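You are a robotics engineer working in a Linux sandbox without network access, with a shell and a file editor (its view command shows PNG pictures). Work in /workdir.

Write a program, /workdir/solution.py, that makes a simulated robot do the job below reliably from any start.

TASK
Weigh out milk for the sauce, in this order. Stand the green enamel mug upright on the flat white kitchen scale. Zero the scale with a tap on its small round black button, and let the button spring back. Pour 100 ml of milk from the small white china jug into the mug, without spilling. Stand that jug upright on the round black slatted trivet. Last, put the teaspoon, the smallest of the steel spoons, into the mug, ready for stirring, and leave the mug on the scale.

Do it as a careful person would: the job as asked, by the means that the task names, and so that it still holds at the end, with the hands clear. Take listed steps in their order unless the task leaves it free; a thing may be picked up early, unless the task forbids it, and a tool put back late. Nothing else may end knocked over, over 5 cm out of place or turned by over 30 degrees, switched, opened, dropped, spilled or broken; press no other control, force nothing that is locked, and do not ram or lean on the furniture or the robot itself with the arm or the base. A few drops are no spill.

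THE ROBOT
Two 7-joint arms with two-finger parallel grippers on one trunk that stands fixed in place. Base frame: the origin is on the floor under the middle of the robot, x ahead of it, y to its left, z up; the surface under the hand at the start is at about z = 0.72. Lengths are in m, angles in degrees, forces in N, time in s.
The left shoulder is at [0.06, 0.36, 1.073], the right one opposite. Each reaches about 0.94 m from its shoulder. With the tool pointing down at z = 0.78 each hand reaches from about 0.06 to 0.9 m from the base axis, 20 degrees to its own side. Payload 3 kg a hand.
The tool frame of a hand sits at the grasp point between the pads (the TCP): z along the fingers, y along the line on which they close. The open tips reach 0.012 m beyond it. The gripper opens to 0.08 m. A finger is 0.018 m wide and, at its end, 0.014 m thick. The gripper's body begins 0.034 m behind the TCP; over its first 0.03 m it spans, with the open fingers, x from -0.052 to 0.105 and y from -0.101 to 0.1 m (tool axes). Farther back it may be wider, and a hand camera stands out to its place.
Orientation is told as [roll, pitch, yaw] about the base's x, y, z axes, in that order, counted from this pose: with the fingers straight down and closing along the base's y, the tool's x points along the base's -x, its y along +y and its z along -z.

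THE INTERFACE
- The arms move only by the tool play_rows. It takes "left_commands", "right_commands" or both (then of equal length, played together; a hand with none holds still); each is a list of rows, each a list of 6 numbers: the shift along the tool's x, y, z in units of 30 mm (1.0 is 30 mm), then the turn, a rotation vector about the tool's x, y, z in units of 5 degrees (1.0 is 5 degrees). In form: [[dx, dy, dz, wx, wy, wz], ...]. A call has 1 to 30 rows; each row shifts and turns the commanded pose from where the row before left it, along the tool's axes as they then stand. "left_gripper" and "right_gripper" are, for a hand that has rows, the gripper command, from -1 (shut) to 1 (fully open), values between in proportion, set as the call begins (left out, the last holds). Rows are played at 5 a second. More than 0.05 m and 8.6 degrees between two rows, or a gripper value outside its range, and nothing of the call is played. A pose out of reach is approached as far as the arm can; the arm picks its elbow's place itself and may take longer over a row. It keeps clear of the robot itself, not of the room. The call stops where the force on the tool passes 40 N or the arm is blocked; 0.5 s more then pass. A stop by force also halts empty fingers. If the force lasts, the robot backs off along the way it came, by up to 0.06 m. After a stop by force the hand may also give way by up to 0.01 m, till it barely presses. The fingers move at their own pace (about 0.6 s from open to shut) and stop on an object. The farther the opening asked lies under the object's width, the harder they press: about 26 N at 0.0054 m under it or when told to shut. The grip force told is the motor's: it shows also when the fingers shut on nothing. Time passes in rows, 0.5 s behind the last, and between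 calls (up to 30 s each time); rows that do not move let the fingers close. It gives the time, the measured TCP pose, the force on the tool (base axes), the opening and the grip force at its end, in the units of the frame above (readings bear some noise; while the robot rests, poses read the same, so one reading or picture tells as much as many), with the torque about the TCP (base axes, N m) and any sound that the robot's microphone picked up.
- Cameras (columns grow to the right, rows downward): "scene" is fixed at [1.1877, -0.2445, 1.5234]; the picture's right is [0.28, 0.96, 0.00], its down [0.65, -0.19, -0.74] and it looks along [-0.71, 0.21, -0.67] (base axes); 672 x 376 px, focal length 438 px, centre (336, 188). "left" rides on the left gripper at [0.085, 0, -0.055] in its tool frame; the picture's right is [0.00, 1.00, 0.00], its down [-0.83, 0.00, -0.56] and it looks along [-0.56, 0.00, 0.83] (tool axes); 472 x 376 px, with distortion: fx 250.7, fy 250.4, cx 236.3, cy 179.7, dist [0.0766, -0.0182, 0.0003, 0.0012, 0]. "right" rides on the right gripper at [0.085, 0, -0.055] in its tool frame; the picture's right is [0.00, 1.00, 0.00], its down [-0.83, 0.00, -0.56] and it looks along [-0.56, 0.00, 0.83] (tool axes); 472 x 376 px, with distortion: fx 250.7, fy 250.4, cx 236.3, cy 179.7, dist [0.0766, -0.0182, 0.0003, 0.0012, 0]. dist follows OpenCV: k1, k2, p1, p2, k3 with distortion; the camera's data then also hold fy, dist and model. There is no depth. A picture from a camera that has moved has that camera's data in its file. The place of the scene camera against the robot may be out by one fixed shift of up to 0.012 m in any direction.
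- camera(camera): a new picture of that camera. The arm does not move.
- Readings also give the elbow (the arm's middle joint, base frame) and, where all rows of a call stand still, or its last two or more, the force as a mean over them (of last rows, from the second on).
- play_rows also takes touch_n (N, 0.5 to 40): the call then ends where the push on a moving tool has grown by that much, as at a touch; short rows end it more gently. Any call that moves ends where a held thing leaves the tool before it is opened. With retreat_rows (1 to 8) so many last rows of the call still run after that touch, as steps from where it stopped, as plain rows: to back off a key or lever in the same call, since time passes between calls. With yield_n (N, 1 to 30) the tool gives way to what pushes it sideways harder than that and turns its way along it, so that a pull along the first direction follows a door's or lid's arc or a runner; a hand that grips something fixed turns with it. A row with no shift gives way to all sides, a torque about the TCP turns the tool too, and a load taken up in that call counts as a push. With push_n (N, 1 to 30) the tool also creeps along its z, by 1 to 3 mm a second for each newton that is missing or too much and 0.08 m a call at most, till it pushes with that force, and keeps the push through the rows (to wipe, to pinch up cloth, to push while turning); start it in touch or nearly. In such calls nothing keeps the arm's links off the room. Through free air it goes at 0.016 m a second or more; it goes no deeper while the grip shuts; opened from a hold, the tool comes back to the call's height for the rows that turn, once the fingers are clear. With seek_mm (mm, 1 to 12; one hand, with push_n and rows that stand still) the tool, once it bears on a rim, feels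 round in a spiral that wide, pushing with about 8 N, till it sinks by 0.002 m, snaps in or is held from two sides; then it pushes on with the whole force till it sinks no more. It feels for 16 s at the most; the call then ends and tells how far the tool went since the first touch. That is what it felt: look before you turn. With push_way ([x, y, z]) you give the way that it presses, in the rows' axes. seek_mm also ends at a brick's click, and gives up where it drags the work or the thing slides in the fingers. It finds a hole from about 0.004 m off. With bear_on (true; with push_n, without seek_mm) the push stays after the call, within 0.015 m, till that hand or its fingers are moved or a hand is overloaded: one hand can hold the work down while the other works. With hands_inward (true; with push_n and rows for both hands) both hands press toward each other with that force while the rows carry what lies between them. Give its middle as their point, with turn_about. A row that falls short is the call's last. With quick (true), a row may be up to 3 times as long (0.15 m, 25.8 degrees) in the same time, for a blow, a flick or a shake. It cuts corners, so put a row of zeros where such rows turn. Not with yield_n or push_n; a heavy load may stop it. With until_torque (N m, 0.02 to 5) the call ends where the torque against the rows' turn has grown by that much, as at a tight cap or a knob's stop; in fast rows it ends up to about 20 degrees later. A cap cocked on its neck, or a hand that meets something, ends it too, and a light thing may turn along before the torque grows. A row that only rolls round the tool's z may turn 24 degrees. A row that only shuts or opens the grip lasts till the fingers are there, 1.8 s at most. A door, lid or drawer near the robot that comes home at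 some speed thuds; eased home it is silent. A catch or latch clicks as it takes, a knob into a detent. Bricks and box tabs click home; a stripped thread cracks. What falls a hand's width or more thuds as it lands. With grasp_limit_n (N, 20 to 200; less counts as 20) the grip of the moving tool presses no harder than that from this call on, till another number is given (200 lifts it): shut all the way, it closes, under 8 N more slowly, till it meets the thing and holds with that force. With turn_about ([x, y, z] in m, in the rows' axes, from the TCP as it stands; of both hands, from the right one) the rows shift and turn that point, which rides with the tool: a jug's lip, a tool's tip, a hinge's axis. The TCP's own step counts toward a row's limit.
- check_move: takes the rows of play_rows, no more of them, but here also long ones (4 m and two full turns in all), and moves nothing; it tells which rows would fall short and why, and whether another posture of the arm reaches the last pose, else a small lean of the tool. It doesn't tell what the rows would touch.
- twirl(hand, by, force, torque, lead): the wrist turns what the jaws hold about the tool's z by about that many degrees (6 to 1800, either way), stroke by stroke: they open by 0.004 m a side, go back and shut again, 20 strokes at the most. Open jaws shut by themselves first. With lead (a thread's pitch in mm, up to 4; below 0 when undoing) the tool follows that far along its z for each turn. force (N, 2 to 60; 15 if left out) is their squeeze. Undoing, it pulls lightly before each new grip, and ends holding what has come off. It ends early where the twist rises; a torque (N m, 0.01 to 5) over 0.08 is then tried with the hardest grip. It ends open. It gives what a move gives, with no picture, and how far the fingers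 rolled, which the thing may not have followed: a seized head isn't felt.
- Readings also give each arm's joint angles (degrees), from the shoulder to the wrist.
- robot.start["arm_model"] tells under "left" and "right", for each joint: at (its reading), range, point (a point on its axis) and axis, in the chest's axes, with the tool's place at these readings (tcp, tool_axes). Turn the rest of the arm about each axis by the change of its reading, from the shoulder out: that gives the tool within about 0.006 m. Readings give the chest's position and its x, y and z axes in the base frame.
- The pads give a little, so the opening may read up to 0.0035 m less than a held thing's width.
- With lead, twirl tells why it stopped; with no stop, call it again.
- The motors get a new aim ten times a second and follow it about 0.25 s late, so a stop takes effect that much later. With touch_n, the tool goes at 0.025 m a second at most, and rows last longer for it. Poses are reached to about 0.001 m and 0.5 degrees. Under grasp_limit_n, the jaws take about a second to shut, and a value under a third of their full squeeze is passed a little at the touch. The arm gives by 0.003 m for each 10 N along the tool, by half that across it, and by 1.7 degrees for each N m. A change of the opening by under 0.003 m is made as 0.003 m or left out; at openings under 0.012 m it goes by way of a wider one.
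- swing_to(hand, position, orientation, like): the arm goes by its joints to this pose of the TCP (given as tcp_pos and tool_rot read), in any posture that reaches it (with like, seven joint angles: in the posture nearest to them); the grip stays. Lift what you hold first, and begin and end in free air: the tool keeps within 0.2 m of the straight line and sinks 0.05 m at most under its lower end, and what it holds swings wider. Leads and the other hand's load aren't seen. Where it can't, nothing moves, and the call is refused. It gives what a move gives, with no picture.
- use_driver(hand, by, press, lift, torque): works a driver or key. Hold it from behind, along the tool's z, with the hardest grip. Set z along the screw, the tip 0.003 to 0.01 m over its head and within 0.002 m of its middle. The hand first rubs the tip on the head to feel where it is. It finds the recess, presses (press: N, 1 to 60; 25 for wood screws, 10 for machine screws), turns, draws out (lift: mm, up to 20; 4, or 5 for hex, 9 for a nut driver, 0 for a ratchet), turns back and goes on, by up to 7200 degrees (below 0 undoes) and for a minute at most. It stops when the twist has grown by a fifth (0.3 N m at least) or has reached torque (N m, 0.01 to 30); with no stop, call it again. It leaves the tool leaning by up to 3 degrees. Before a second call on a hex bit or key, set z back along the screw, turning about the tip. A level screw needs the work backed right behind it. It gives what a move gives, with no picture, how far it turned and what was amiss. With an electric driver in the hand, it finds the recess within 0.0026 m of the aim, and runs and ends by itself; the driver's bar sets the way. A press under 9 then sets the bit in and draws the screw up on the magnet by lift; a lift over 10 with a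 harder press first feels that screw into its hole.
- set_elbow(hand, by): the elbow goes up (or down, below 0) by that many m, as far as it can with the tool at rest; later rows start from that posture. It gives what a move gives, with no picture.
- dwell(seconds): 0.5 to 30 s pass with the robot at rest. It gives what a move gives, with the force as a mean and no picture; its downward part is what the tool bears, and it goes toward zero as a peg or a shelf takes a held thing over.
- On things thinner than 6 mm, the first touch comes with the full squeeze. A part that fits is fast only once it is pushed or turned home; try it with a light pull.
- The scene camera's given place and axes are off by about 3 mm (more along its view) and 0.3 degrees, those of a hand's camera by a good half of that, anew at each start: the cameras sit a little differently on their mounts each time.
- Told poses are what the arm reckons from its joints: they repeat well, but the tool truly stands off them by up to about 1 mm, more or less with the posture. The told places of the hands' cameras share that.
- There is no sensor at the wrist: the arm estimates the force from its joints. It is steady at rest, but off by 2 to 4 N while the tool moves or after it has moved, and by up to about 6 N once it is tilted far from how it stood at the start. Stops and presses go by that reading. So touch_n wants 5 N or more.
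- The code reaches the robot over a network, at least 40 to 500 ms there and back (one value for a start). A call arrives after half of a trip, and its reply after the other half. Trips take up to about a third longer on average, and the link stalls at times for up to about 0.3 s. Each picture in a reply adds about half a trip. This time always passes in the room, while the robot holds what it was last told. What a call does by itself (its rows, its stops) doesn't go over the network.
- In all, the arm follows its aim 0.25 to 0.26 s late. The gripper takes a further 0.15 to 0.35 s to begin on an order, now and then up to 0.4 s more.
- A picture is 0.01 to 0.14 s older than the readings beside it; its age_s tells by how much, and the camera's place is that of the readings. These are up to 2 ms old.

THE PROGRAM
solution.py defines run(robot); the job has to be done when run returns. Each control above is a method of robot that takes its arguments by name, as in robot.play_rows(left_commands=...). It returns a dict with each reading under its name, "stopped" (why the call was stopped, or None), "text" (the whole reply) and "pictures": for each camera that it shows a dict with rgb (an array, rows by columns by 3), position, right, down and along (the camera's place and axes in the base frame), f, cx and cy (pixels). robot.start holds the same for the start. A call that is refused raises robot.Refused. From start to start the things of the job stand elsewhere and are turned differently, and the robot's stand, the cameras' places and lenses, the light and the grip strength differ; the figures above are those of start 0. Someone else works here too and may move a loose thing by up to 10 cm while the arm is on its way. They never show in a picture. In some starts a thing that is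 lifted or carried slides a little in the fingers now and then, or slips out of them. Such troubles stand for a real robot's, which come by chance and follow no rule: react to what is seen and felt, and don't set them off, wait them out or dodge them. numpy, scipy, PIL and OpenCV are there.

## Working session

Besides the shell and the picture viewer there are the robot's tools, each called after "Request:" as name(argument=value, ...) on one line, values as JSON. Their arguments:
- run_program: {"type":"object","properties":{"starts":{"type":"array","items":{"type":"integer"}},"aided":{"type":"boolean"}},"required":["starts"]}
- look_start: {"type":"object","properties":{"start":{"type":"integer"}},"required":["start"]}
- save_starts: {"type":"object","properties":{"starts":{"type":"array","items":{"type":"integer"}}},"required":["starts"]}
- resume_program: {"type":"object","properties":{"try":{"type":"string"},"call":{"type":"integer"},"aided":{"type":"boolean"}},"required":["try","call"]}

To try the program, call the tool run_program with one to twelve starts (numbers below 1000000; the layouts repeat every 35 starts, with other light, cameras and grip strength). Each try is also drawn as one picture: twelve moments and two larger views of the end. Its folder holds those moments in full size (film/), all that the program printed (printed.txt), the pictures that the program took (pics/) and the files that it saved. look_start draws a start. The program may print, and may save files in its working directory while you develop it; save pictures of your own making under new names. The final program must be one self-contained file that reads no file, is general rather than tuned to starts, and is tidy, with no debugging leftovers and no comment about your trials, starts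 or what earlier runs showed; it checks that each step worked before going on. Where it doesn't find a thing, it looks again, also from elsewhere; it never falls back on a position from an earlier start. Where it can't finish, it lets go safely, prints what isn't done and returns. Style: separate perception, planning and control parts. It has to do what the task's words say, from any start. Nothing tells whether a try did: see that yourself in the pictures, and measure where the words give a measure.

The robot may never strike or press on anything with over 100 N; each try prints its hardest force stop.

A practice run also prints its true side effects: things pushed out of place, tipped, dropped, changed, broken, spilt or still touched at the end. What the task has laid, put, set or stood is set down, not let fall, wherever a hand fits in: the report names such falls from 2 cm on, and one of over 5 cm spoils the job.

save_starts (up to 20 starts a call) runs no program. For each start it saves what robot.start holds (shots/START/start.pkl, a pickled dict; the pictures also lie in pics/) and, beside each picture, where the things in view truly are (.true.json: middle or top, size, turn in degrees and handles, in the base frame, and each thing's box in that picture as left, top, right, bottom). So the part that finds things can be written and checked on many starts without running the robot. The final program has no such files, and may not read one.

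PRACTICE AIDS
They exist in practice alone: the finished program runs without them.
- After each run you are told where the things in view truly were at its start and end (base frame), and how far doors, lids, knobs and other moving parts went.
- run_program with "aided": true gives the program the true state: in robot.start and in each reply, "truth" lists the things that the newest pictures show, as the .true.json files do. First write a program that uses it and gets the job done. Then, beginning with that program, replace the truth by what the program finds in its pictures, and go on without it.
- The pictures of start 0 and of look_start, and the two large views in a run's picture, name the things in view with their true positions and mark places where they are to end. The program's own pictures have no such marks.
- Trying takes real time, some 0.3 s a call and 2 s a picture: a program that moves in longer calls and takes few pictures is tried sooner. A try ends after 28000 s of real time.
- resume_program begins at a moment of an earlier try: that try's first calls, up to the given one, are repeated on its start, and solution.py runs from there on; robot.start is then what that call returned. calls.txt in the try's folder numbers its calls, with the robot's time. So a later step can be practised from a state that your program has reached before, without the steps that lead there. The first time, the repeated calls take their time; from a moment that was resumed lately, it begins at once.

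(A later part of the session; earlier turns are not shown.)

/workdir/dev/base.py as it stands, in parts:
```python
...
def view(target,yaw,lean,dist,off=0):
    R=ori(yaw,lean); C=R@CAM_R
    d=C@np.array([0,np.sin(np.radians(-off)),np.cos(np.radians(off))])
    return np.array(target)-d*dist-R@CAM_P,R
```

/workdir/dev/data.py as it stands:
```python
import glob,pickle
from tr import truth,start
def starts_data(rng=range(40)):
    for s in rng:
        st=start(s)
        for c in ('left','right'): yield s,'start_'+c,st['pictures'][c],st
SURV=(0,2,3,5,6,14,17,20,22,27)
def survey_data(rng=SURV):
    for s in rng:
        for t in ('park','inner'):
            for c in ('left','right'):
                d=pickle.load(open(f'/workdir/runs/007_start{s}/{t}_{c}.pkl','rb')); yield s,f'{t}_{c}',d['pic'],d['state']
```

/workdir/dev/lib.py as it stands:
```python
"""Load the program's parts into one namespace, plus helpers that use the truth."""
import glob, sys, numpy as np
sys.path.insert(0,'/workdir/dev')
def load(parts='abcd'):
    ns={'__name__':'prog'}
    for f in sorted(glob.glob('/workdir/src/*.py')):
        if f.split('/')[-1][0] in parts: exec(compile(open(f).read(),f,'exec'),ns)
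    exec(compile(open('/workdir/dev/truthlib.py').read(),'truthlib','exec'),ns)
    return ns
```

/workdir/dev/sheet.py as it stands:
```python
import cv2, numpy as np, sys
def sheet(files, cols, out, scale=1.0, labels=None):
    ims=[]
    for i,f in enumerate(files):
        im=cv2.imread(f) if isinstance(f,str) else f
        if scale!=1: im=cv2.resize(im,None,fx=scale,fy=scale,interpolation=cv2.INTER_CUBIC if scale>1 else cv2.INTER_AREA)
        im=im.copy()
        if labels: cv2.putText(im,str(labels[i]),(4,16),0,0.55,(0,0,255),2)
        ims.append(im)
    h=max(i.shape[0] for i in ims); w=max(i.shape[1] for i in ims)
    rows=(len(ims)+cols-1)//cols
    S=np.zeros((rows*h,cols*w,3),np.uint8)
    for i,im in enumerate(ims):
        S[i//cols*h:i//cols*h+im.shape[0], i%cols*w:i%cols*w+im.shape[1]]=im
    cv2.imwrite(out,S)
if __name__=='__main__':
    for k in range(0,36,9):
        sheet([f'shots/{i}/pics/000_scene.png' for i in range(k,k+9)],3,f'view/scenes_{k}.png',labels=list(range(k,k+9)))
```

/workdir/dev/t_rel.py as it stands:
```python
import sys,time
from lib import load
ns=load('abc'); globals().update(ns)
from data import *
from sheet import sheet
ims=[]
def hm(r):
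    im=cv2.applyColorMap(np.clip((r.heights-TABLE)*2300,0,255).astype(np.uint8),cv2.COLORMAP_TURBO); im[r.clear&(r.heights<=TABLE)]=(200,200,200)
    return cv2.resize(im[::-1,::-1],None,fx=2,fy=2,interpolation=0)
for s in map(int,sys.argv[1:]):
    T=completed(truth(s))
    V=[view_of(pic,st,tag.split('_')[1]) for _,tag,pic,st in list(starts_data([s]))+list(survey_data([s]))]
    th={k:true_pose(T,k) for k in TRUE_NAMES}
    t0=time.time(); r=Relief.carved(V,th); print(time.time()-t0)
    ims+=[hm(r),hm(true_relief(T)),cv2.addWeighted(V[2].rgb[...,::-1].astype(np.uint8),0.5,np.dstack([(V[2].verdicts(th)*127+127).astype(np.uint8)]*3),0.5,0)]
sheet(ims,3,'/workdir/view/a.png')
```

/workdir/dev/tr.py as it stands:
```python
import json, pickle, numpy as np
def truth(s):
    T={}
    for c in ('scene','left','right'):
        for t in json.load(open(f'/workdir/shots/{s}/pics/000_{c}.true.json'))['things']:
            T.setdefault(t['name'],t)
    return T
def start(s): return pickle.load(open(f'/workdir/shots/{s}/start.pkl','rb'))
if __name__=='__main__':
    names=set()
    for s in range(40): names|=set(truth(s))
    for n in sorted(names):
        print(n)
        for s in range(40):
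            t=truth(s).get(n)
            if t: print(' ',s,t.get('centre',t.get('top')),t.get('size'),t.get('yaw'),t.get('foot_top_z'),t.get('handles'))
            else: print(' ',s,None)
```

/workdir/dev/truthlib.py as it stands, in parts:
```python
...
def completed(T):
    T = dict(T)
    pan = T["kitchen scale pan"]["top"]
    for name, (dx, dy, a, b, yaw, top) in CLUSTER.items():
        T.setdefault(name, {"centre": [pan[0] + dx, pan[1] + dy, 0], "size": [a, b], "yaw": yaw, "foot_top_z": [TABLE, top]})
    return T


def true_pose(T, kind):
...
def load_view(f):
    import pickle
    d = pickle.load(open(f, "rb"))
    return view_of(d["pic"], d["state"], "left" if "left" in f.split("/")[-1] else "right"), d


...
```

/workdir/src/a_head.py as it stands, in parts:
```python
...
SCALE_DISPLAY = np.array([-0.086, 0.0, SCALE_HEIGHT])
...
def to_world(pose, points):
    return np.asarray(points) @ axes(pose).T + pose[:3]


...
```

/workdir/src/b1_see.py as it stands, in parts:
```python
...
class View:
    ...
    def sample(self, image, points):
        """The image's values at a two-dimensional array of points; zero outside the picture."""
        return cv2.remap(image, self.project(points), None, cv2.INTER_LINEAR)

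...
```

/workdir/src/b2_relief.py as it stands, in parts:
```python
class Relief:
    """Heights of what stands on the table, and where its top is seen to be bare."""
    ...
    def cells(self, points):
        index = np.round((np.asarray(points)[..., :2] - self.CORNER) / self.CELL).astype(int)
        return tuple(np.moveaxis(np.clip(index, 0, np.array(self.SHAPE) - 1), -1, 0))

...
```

View /workdir/view/a.png

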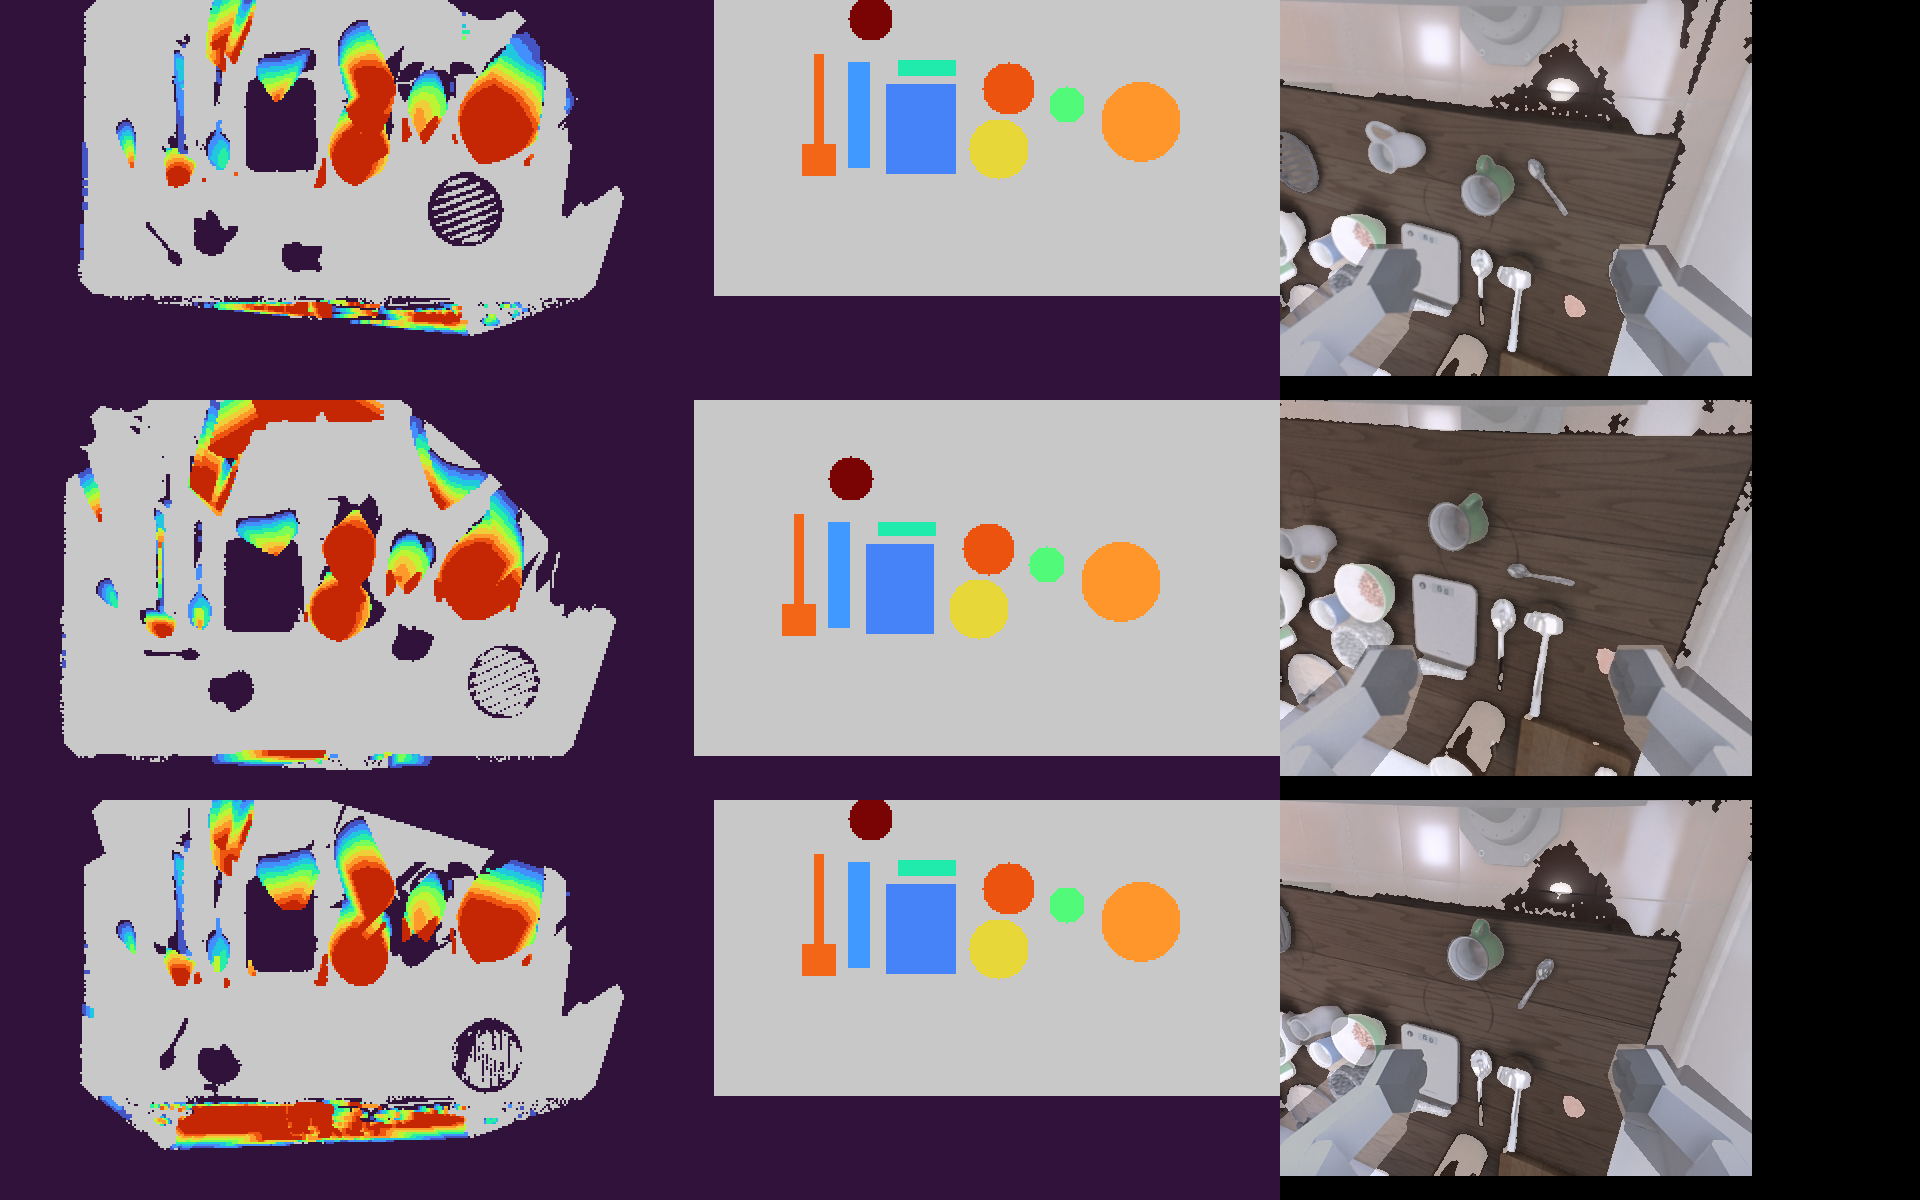

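View /workdir/view/a.png

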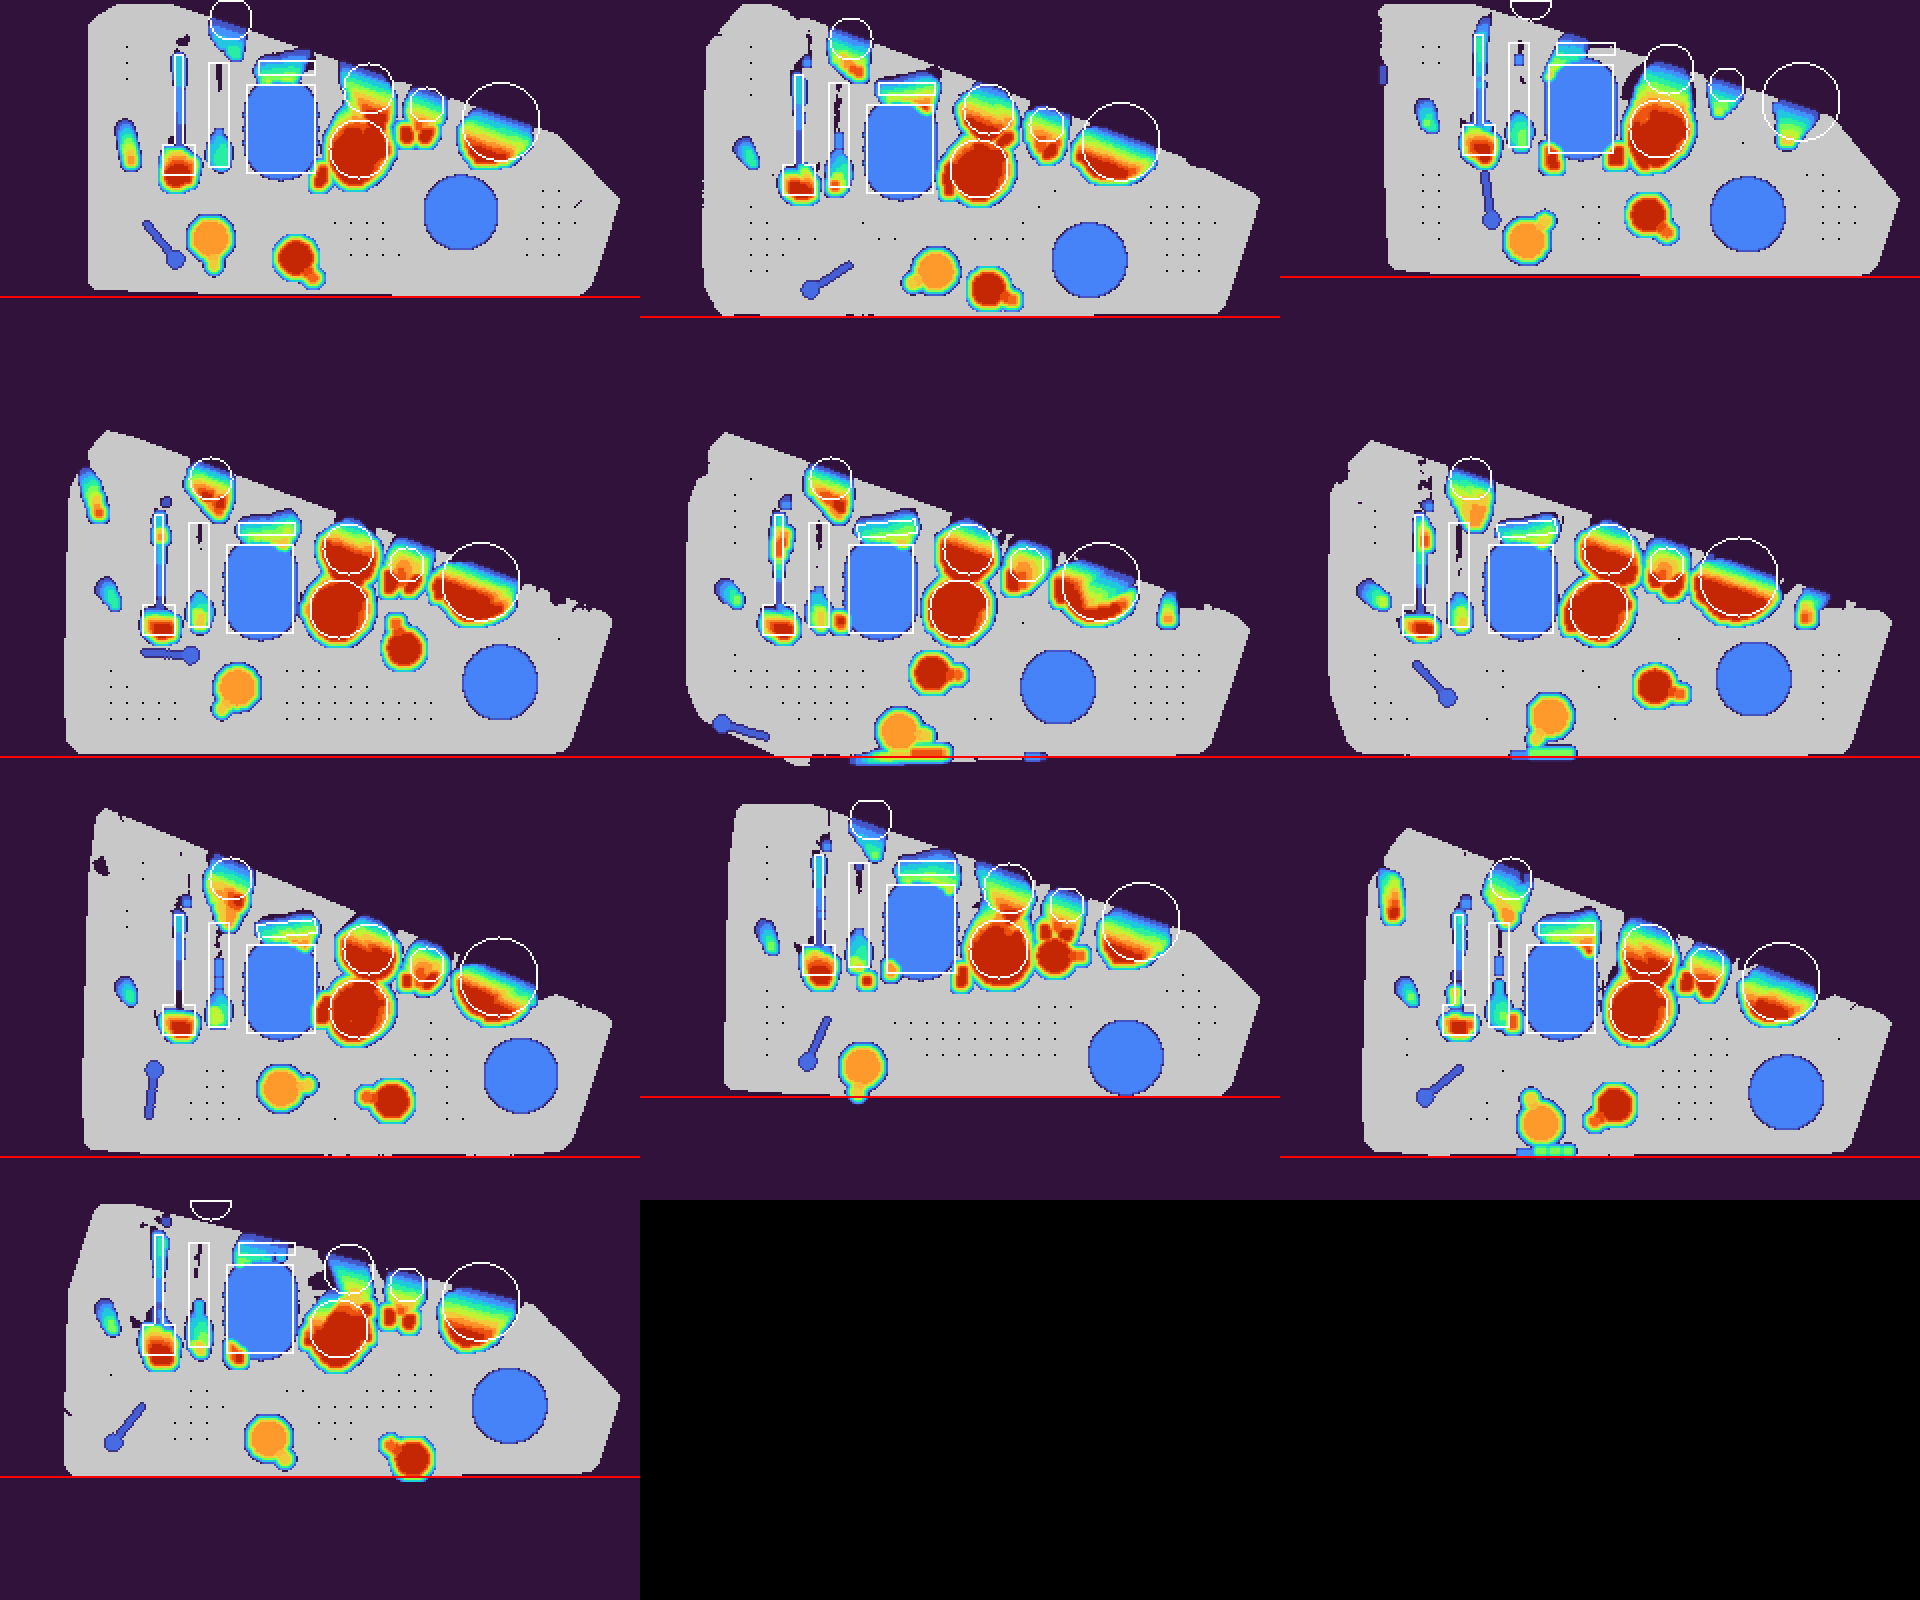

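```bash
cd /workdir; python - <<'EOF'
import re
p='src/b2_relief.py'; s=open(p).read()
s=s.replace("""        self.top = ndimage.binary_erosion(cv2.fillConvexPoly(np.zeros(Relief.SHAPE, np.uint8), hull, 1), iterations=2)
""","""        self.top = cv2.fillConvexPoly(np.zeros(Relief.SHAPE, np.uint8), hull, 1) > 0
        self.inland = ndimage.binary_erosion(np.maximum.accumulate(self.top), iterations=8, border_value=1)
""")
s=s.replace("filled += (votes > 0.1) & self.top[Relief.cells(behind)]","filled += (votes > 0.1) & self.inland[Relief.cells(behind)]")
s=s.replace("solid = (self.filled > 1 + 3 * self.free) & self.top","solid = (self.filled > 1 + 3 * self.free) & self.inland")
open(p,'w').write(s)
EOF
cd dev; OMP_NUM_THREADS=1 python t_rel.py 0 2 3 5 6 14 17 20 22 >/dev/null
cat > t_disp.py <<'EOF'
import sys,time,glob
from lib import load
ns=load('abc'); globals().update(ns)
from data import *
from sheet import sheet
T=completed(truth(9)); sc=true_pose(T,'scale')
def warp(view,scale,res=0.0002):
    u,v=np.meshgrid(np.arange(-0.036,0.036,res),np.arange(-0.016,0.016,res))
    return view.sample(view.rgb,to_world(scale,SCALE_DISPLAY+np.dstack([-v,-u,0*u])))
ims=[]
fs=sorted(glob.glob('/workdir/runs/004_start9/b?_left.pkl'))+[f'/workdir/runs/005_start9/p{t}{c}_left.pkl' for t in (60,63,66,69,72,75,78) for c in 'abc']+['/workdir/runs/005_start9/q0_left.pkl']
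for f in fs:
    v,d=load_view(f); ims.append(warp(v,sc)[...,::-1].astype(np.uint8))
for s in (0,2,3,5,17,27):
    v,d=load_view(f'/workdir/runs/007_start{s}/inner_left.pkl'); ims.append(warp(v,true_pose(truth(s),'scale'))[...,::-1].astype(np.uint8))
sheet(ims,5,'/workdir/view/b.png')
EOF
OMP_NUM_THREADS=1 python t_disp.py
```

```text
Traceback (most recent call last):
  File "/workdir/dev/t_disp.py", line 15, in <module>
    v,d=load_view(f'/workdir/runs/007_start{s}/inner_left.pkl'); ims.append(warp(v,true_pose(truth(s),'scale'))[...,::-1].astype(np.uint8))
                                                                            ~~~~^^^^^^^^^^^^^^^^^^^^^^^^^^^^^^^
  File "/workdir/dev/t_disp.py", line 9, in warp
    return view.sample(view.rgb,to_world(scale,SCALE_DISPLAY+np.dstack([-v,-u,0*u])))
                                ~~~~~~~~^^^^^^^^^^^^^^^^^^^^^^^^^^^^^^^^^^^^^^^^^^^^
  File "/workdir/src/a_head.py", line 79, in to_world
    return np.asarray(points) @ axes(pose).T + pose[:3]
                                ~~~~^^^^^^
  File "/workdir/src/a_head.py", line 64, in axes
    angles = np.radians(np.asarray(pose)[..., 3:])
                        ~~~~~~~~~~~~~~~~^^^^^^^^^
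IndexError: too many indices for array: array is 0-dimensional, but 1 were indexed
```

View /workdir/view/a.png

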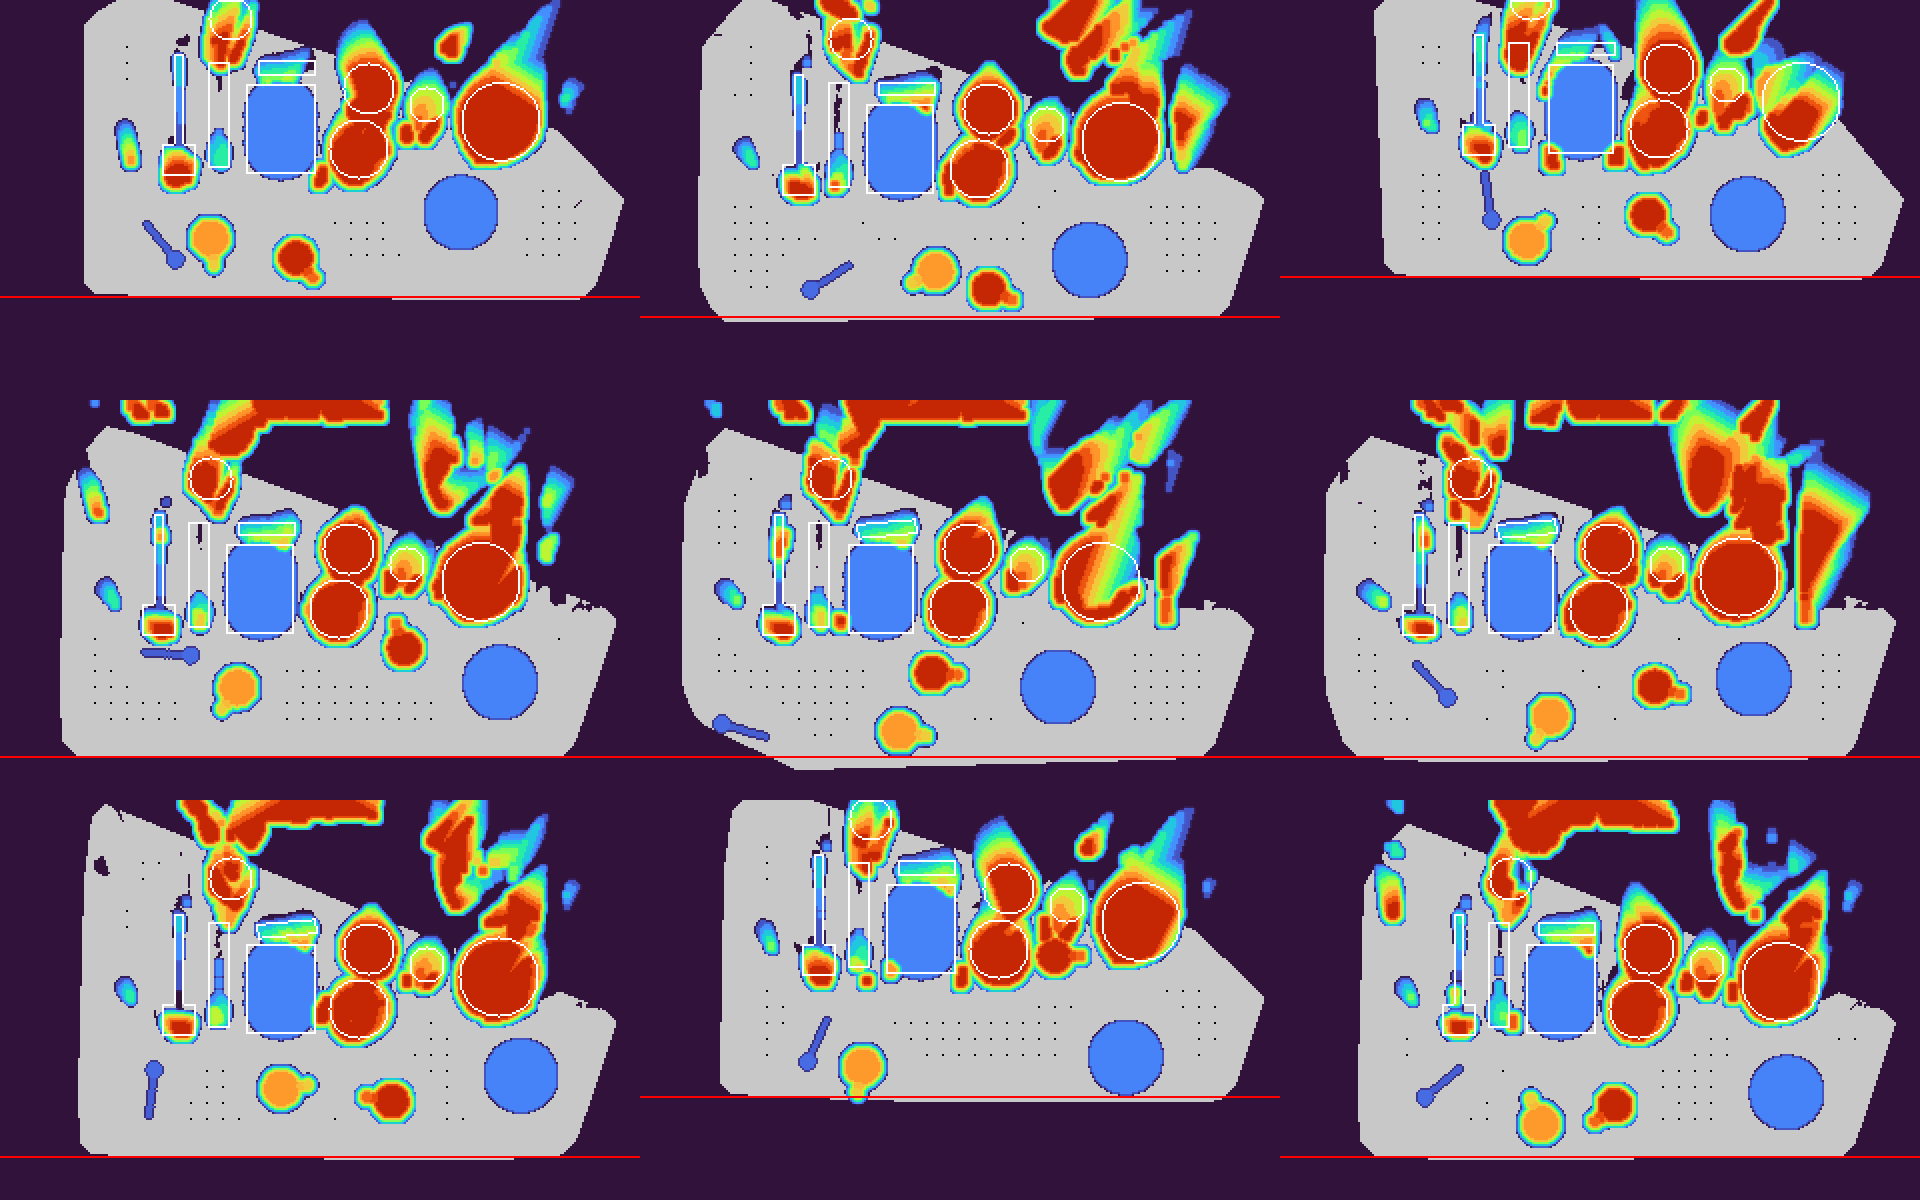

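View /workdir/view/b.png

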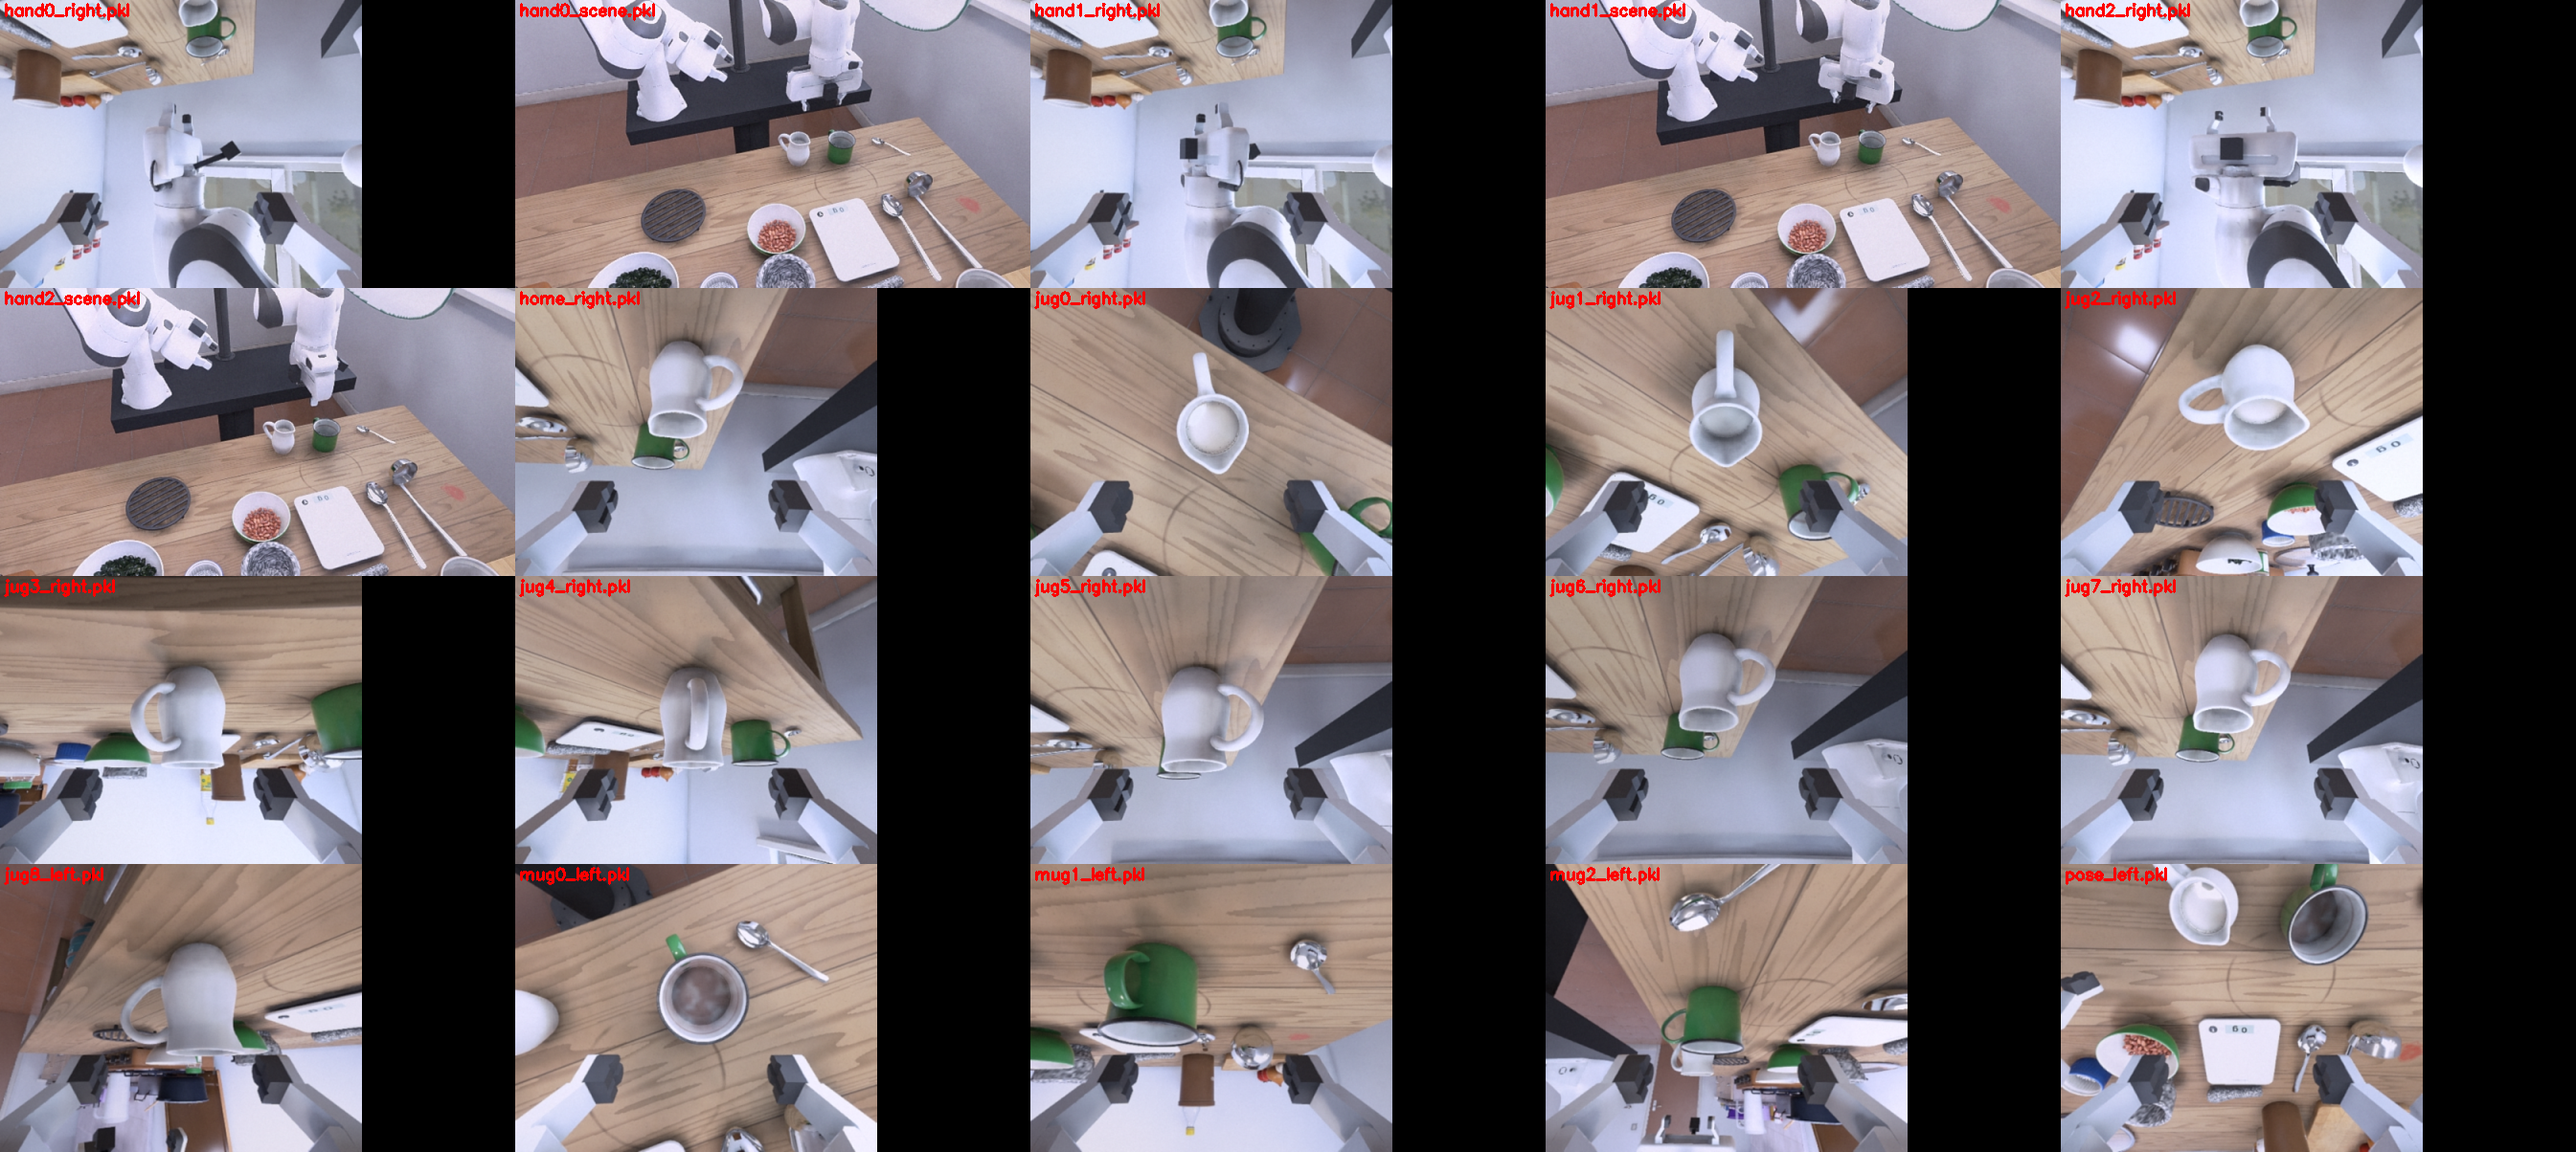

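```bash
cd /workdir/dev; sed -i 's/for s in (0,2,3,5,17,27):/for s in (0,2,3,5,17):/; s/true_pose(truth(s),.scale.)/true_pose(completed(truth(s)),"scale")/' t_disp.py; OMP_NUM_THREADS=1 python t_disp.py
```

```text
(no output)
```

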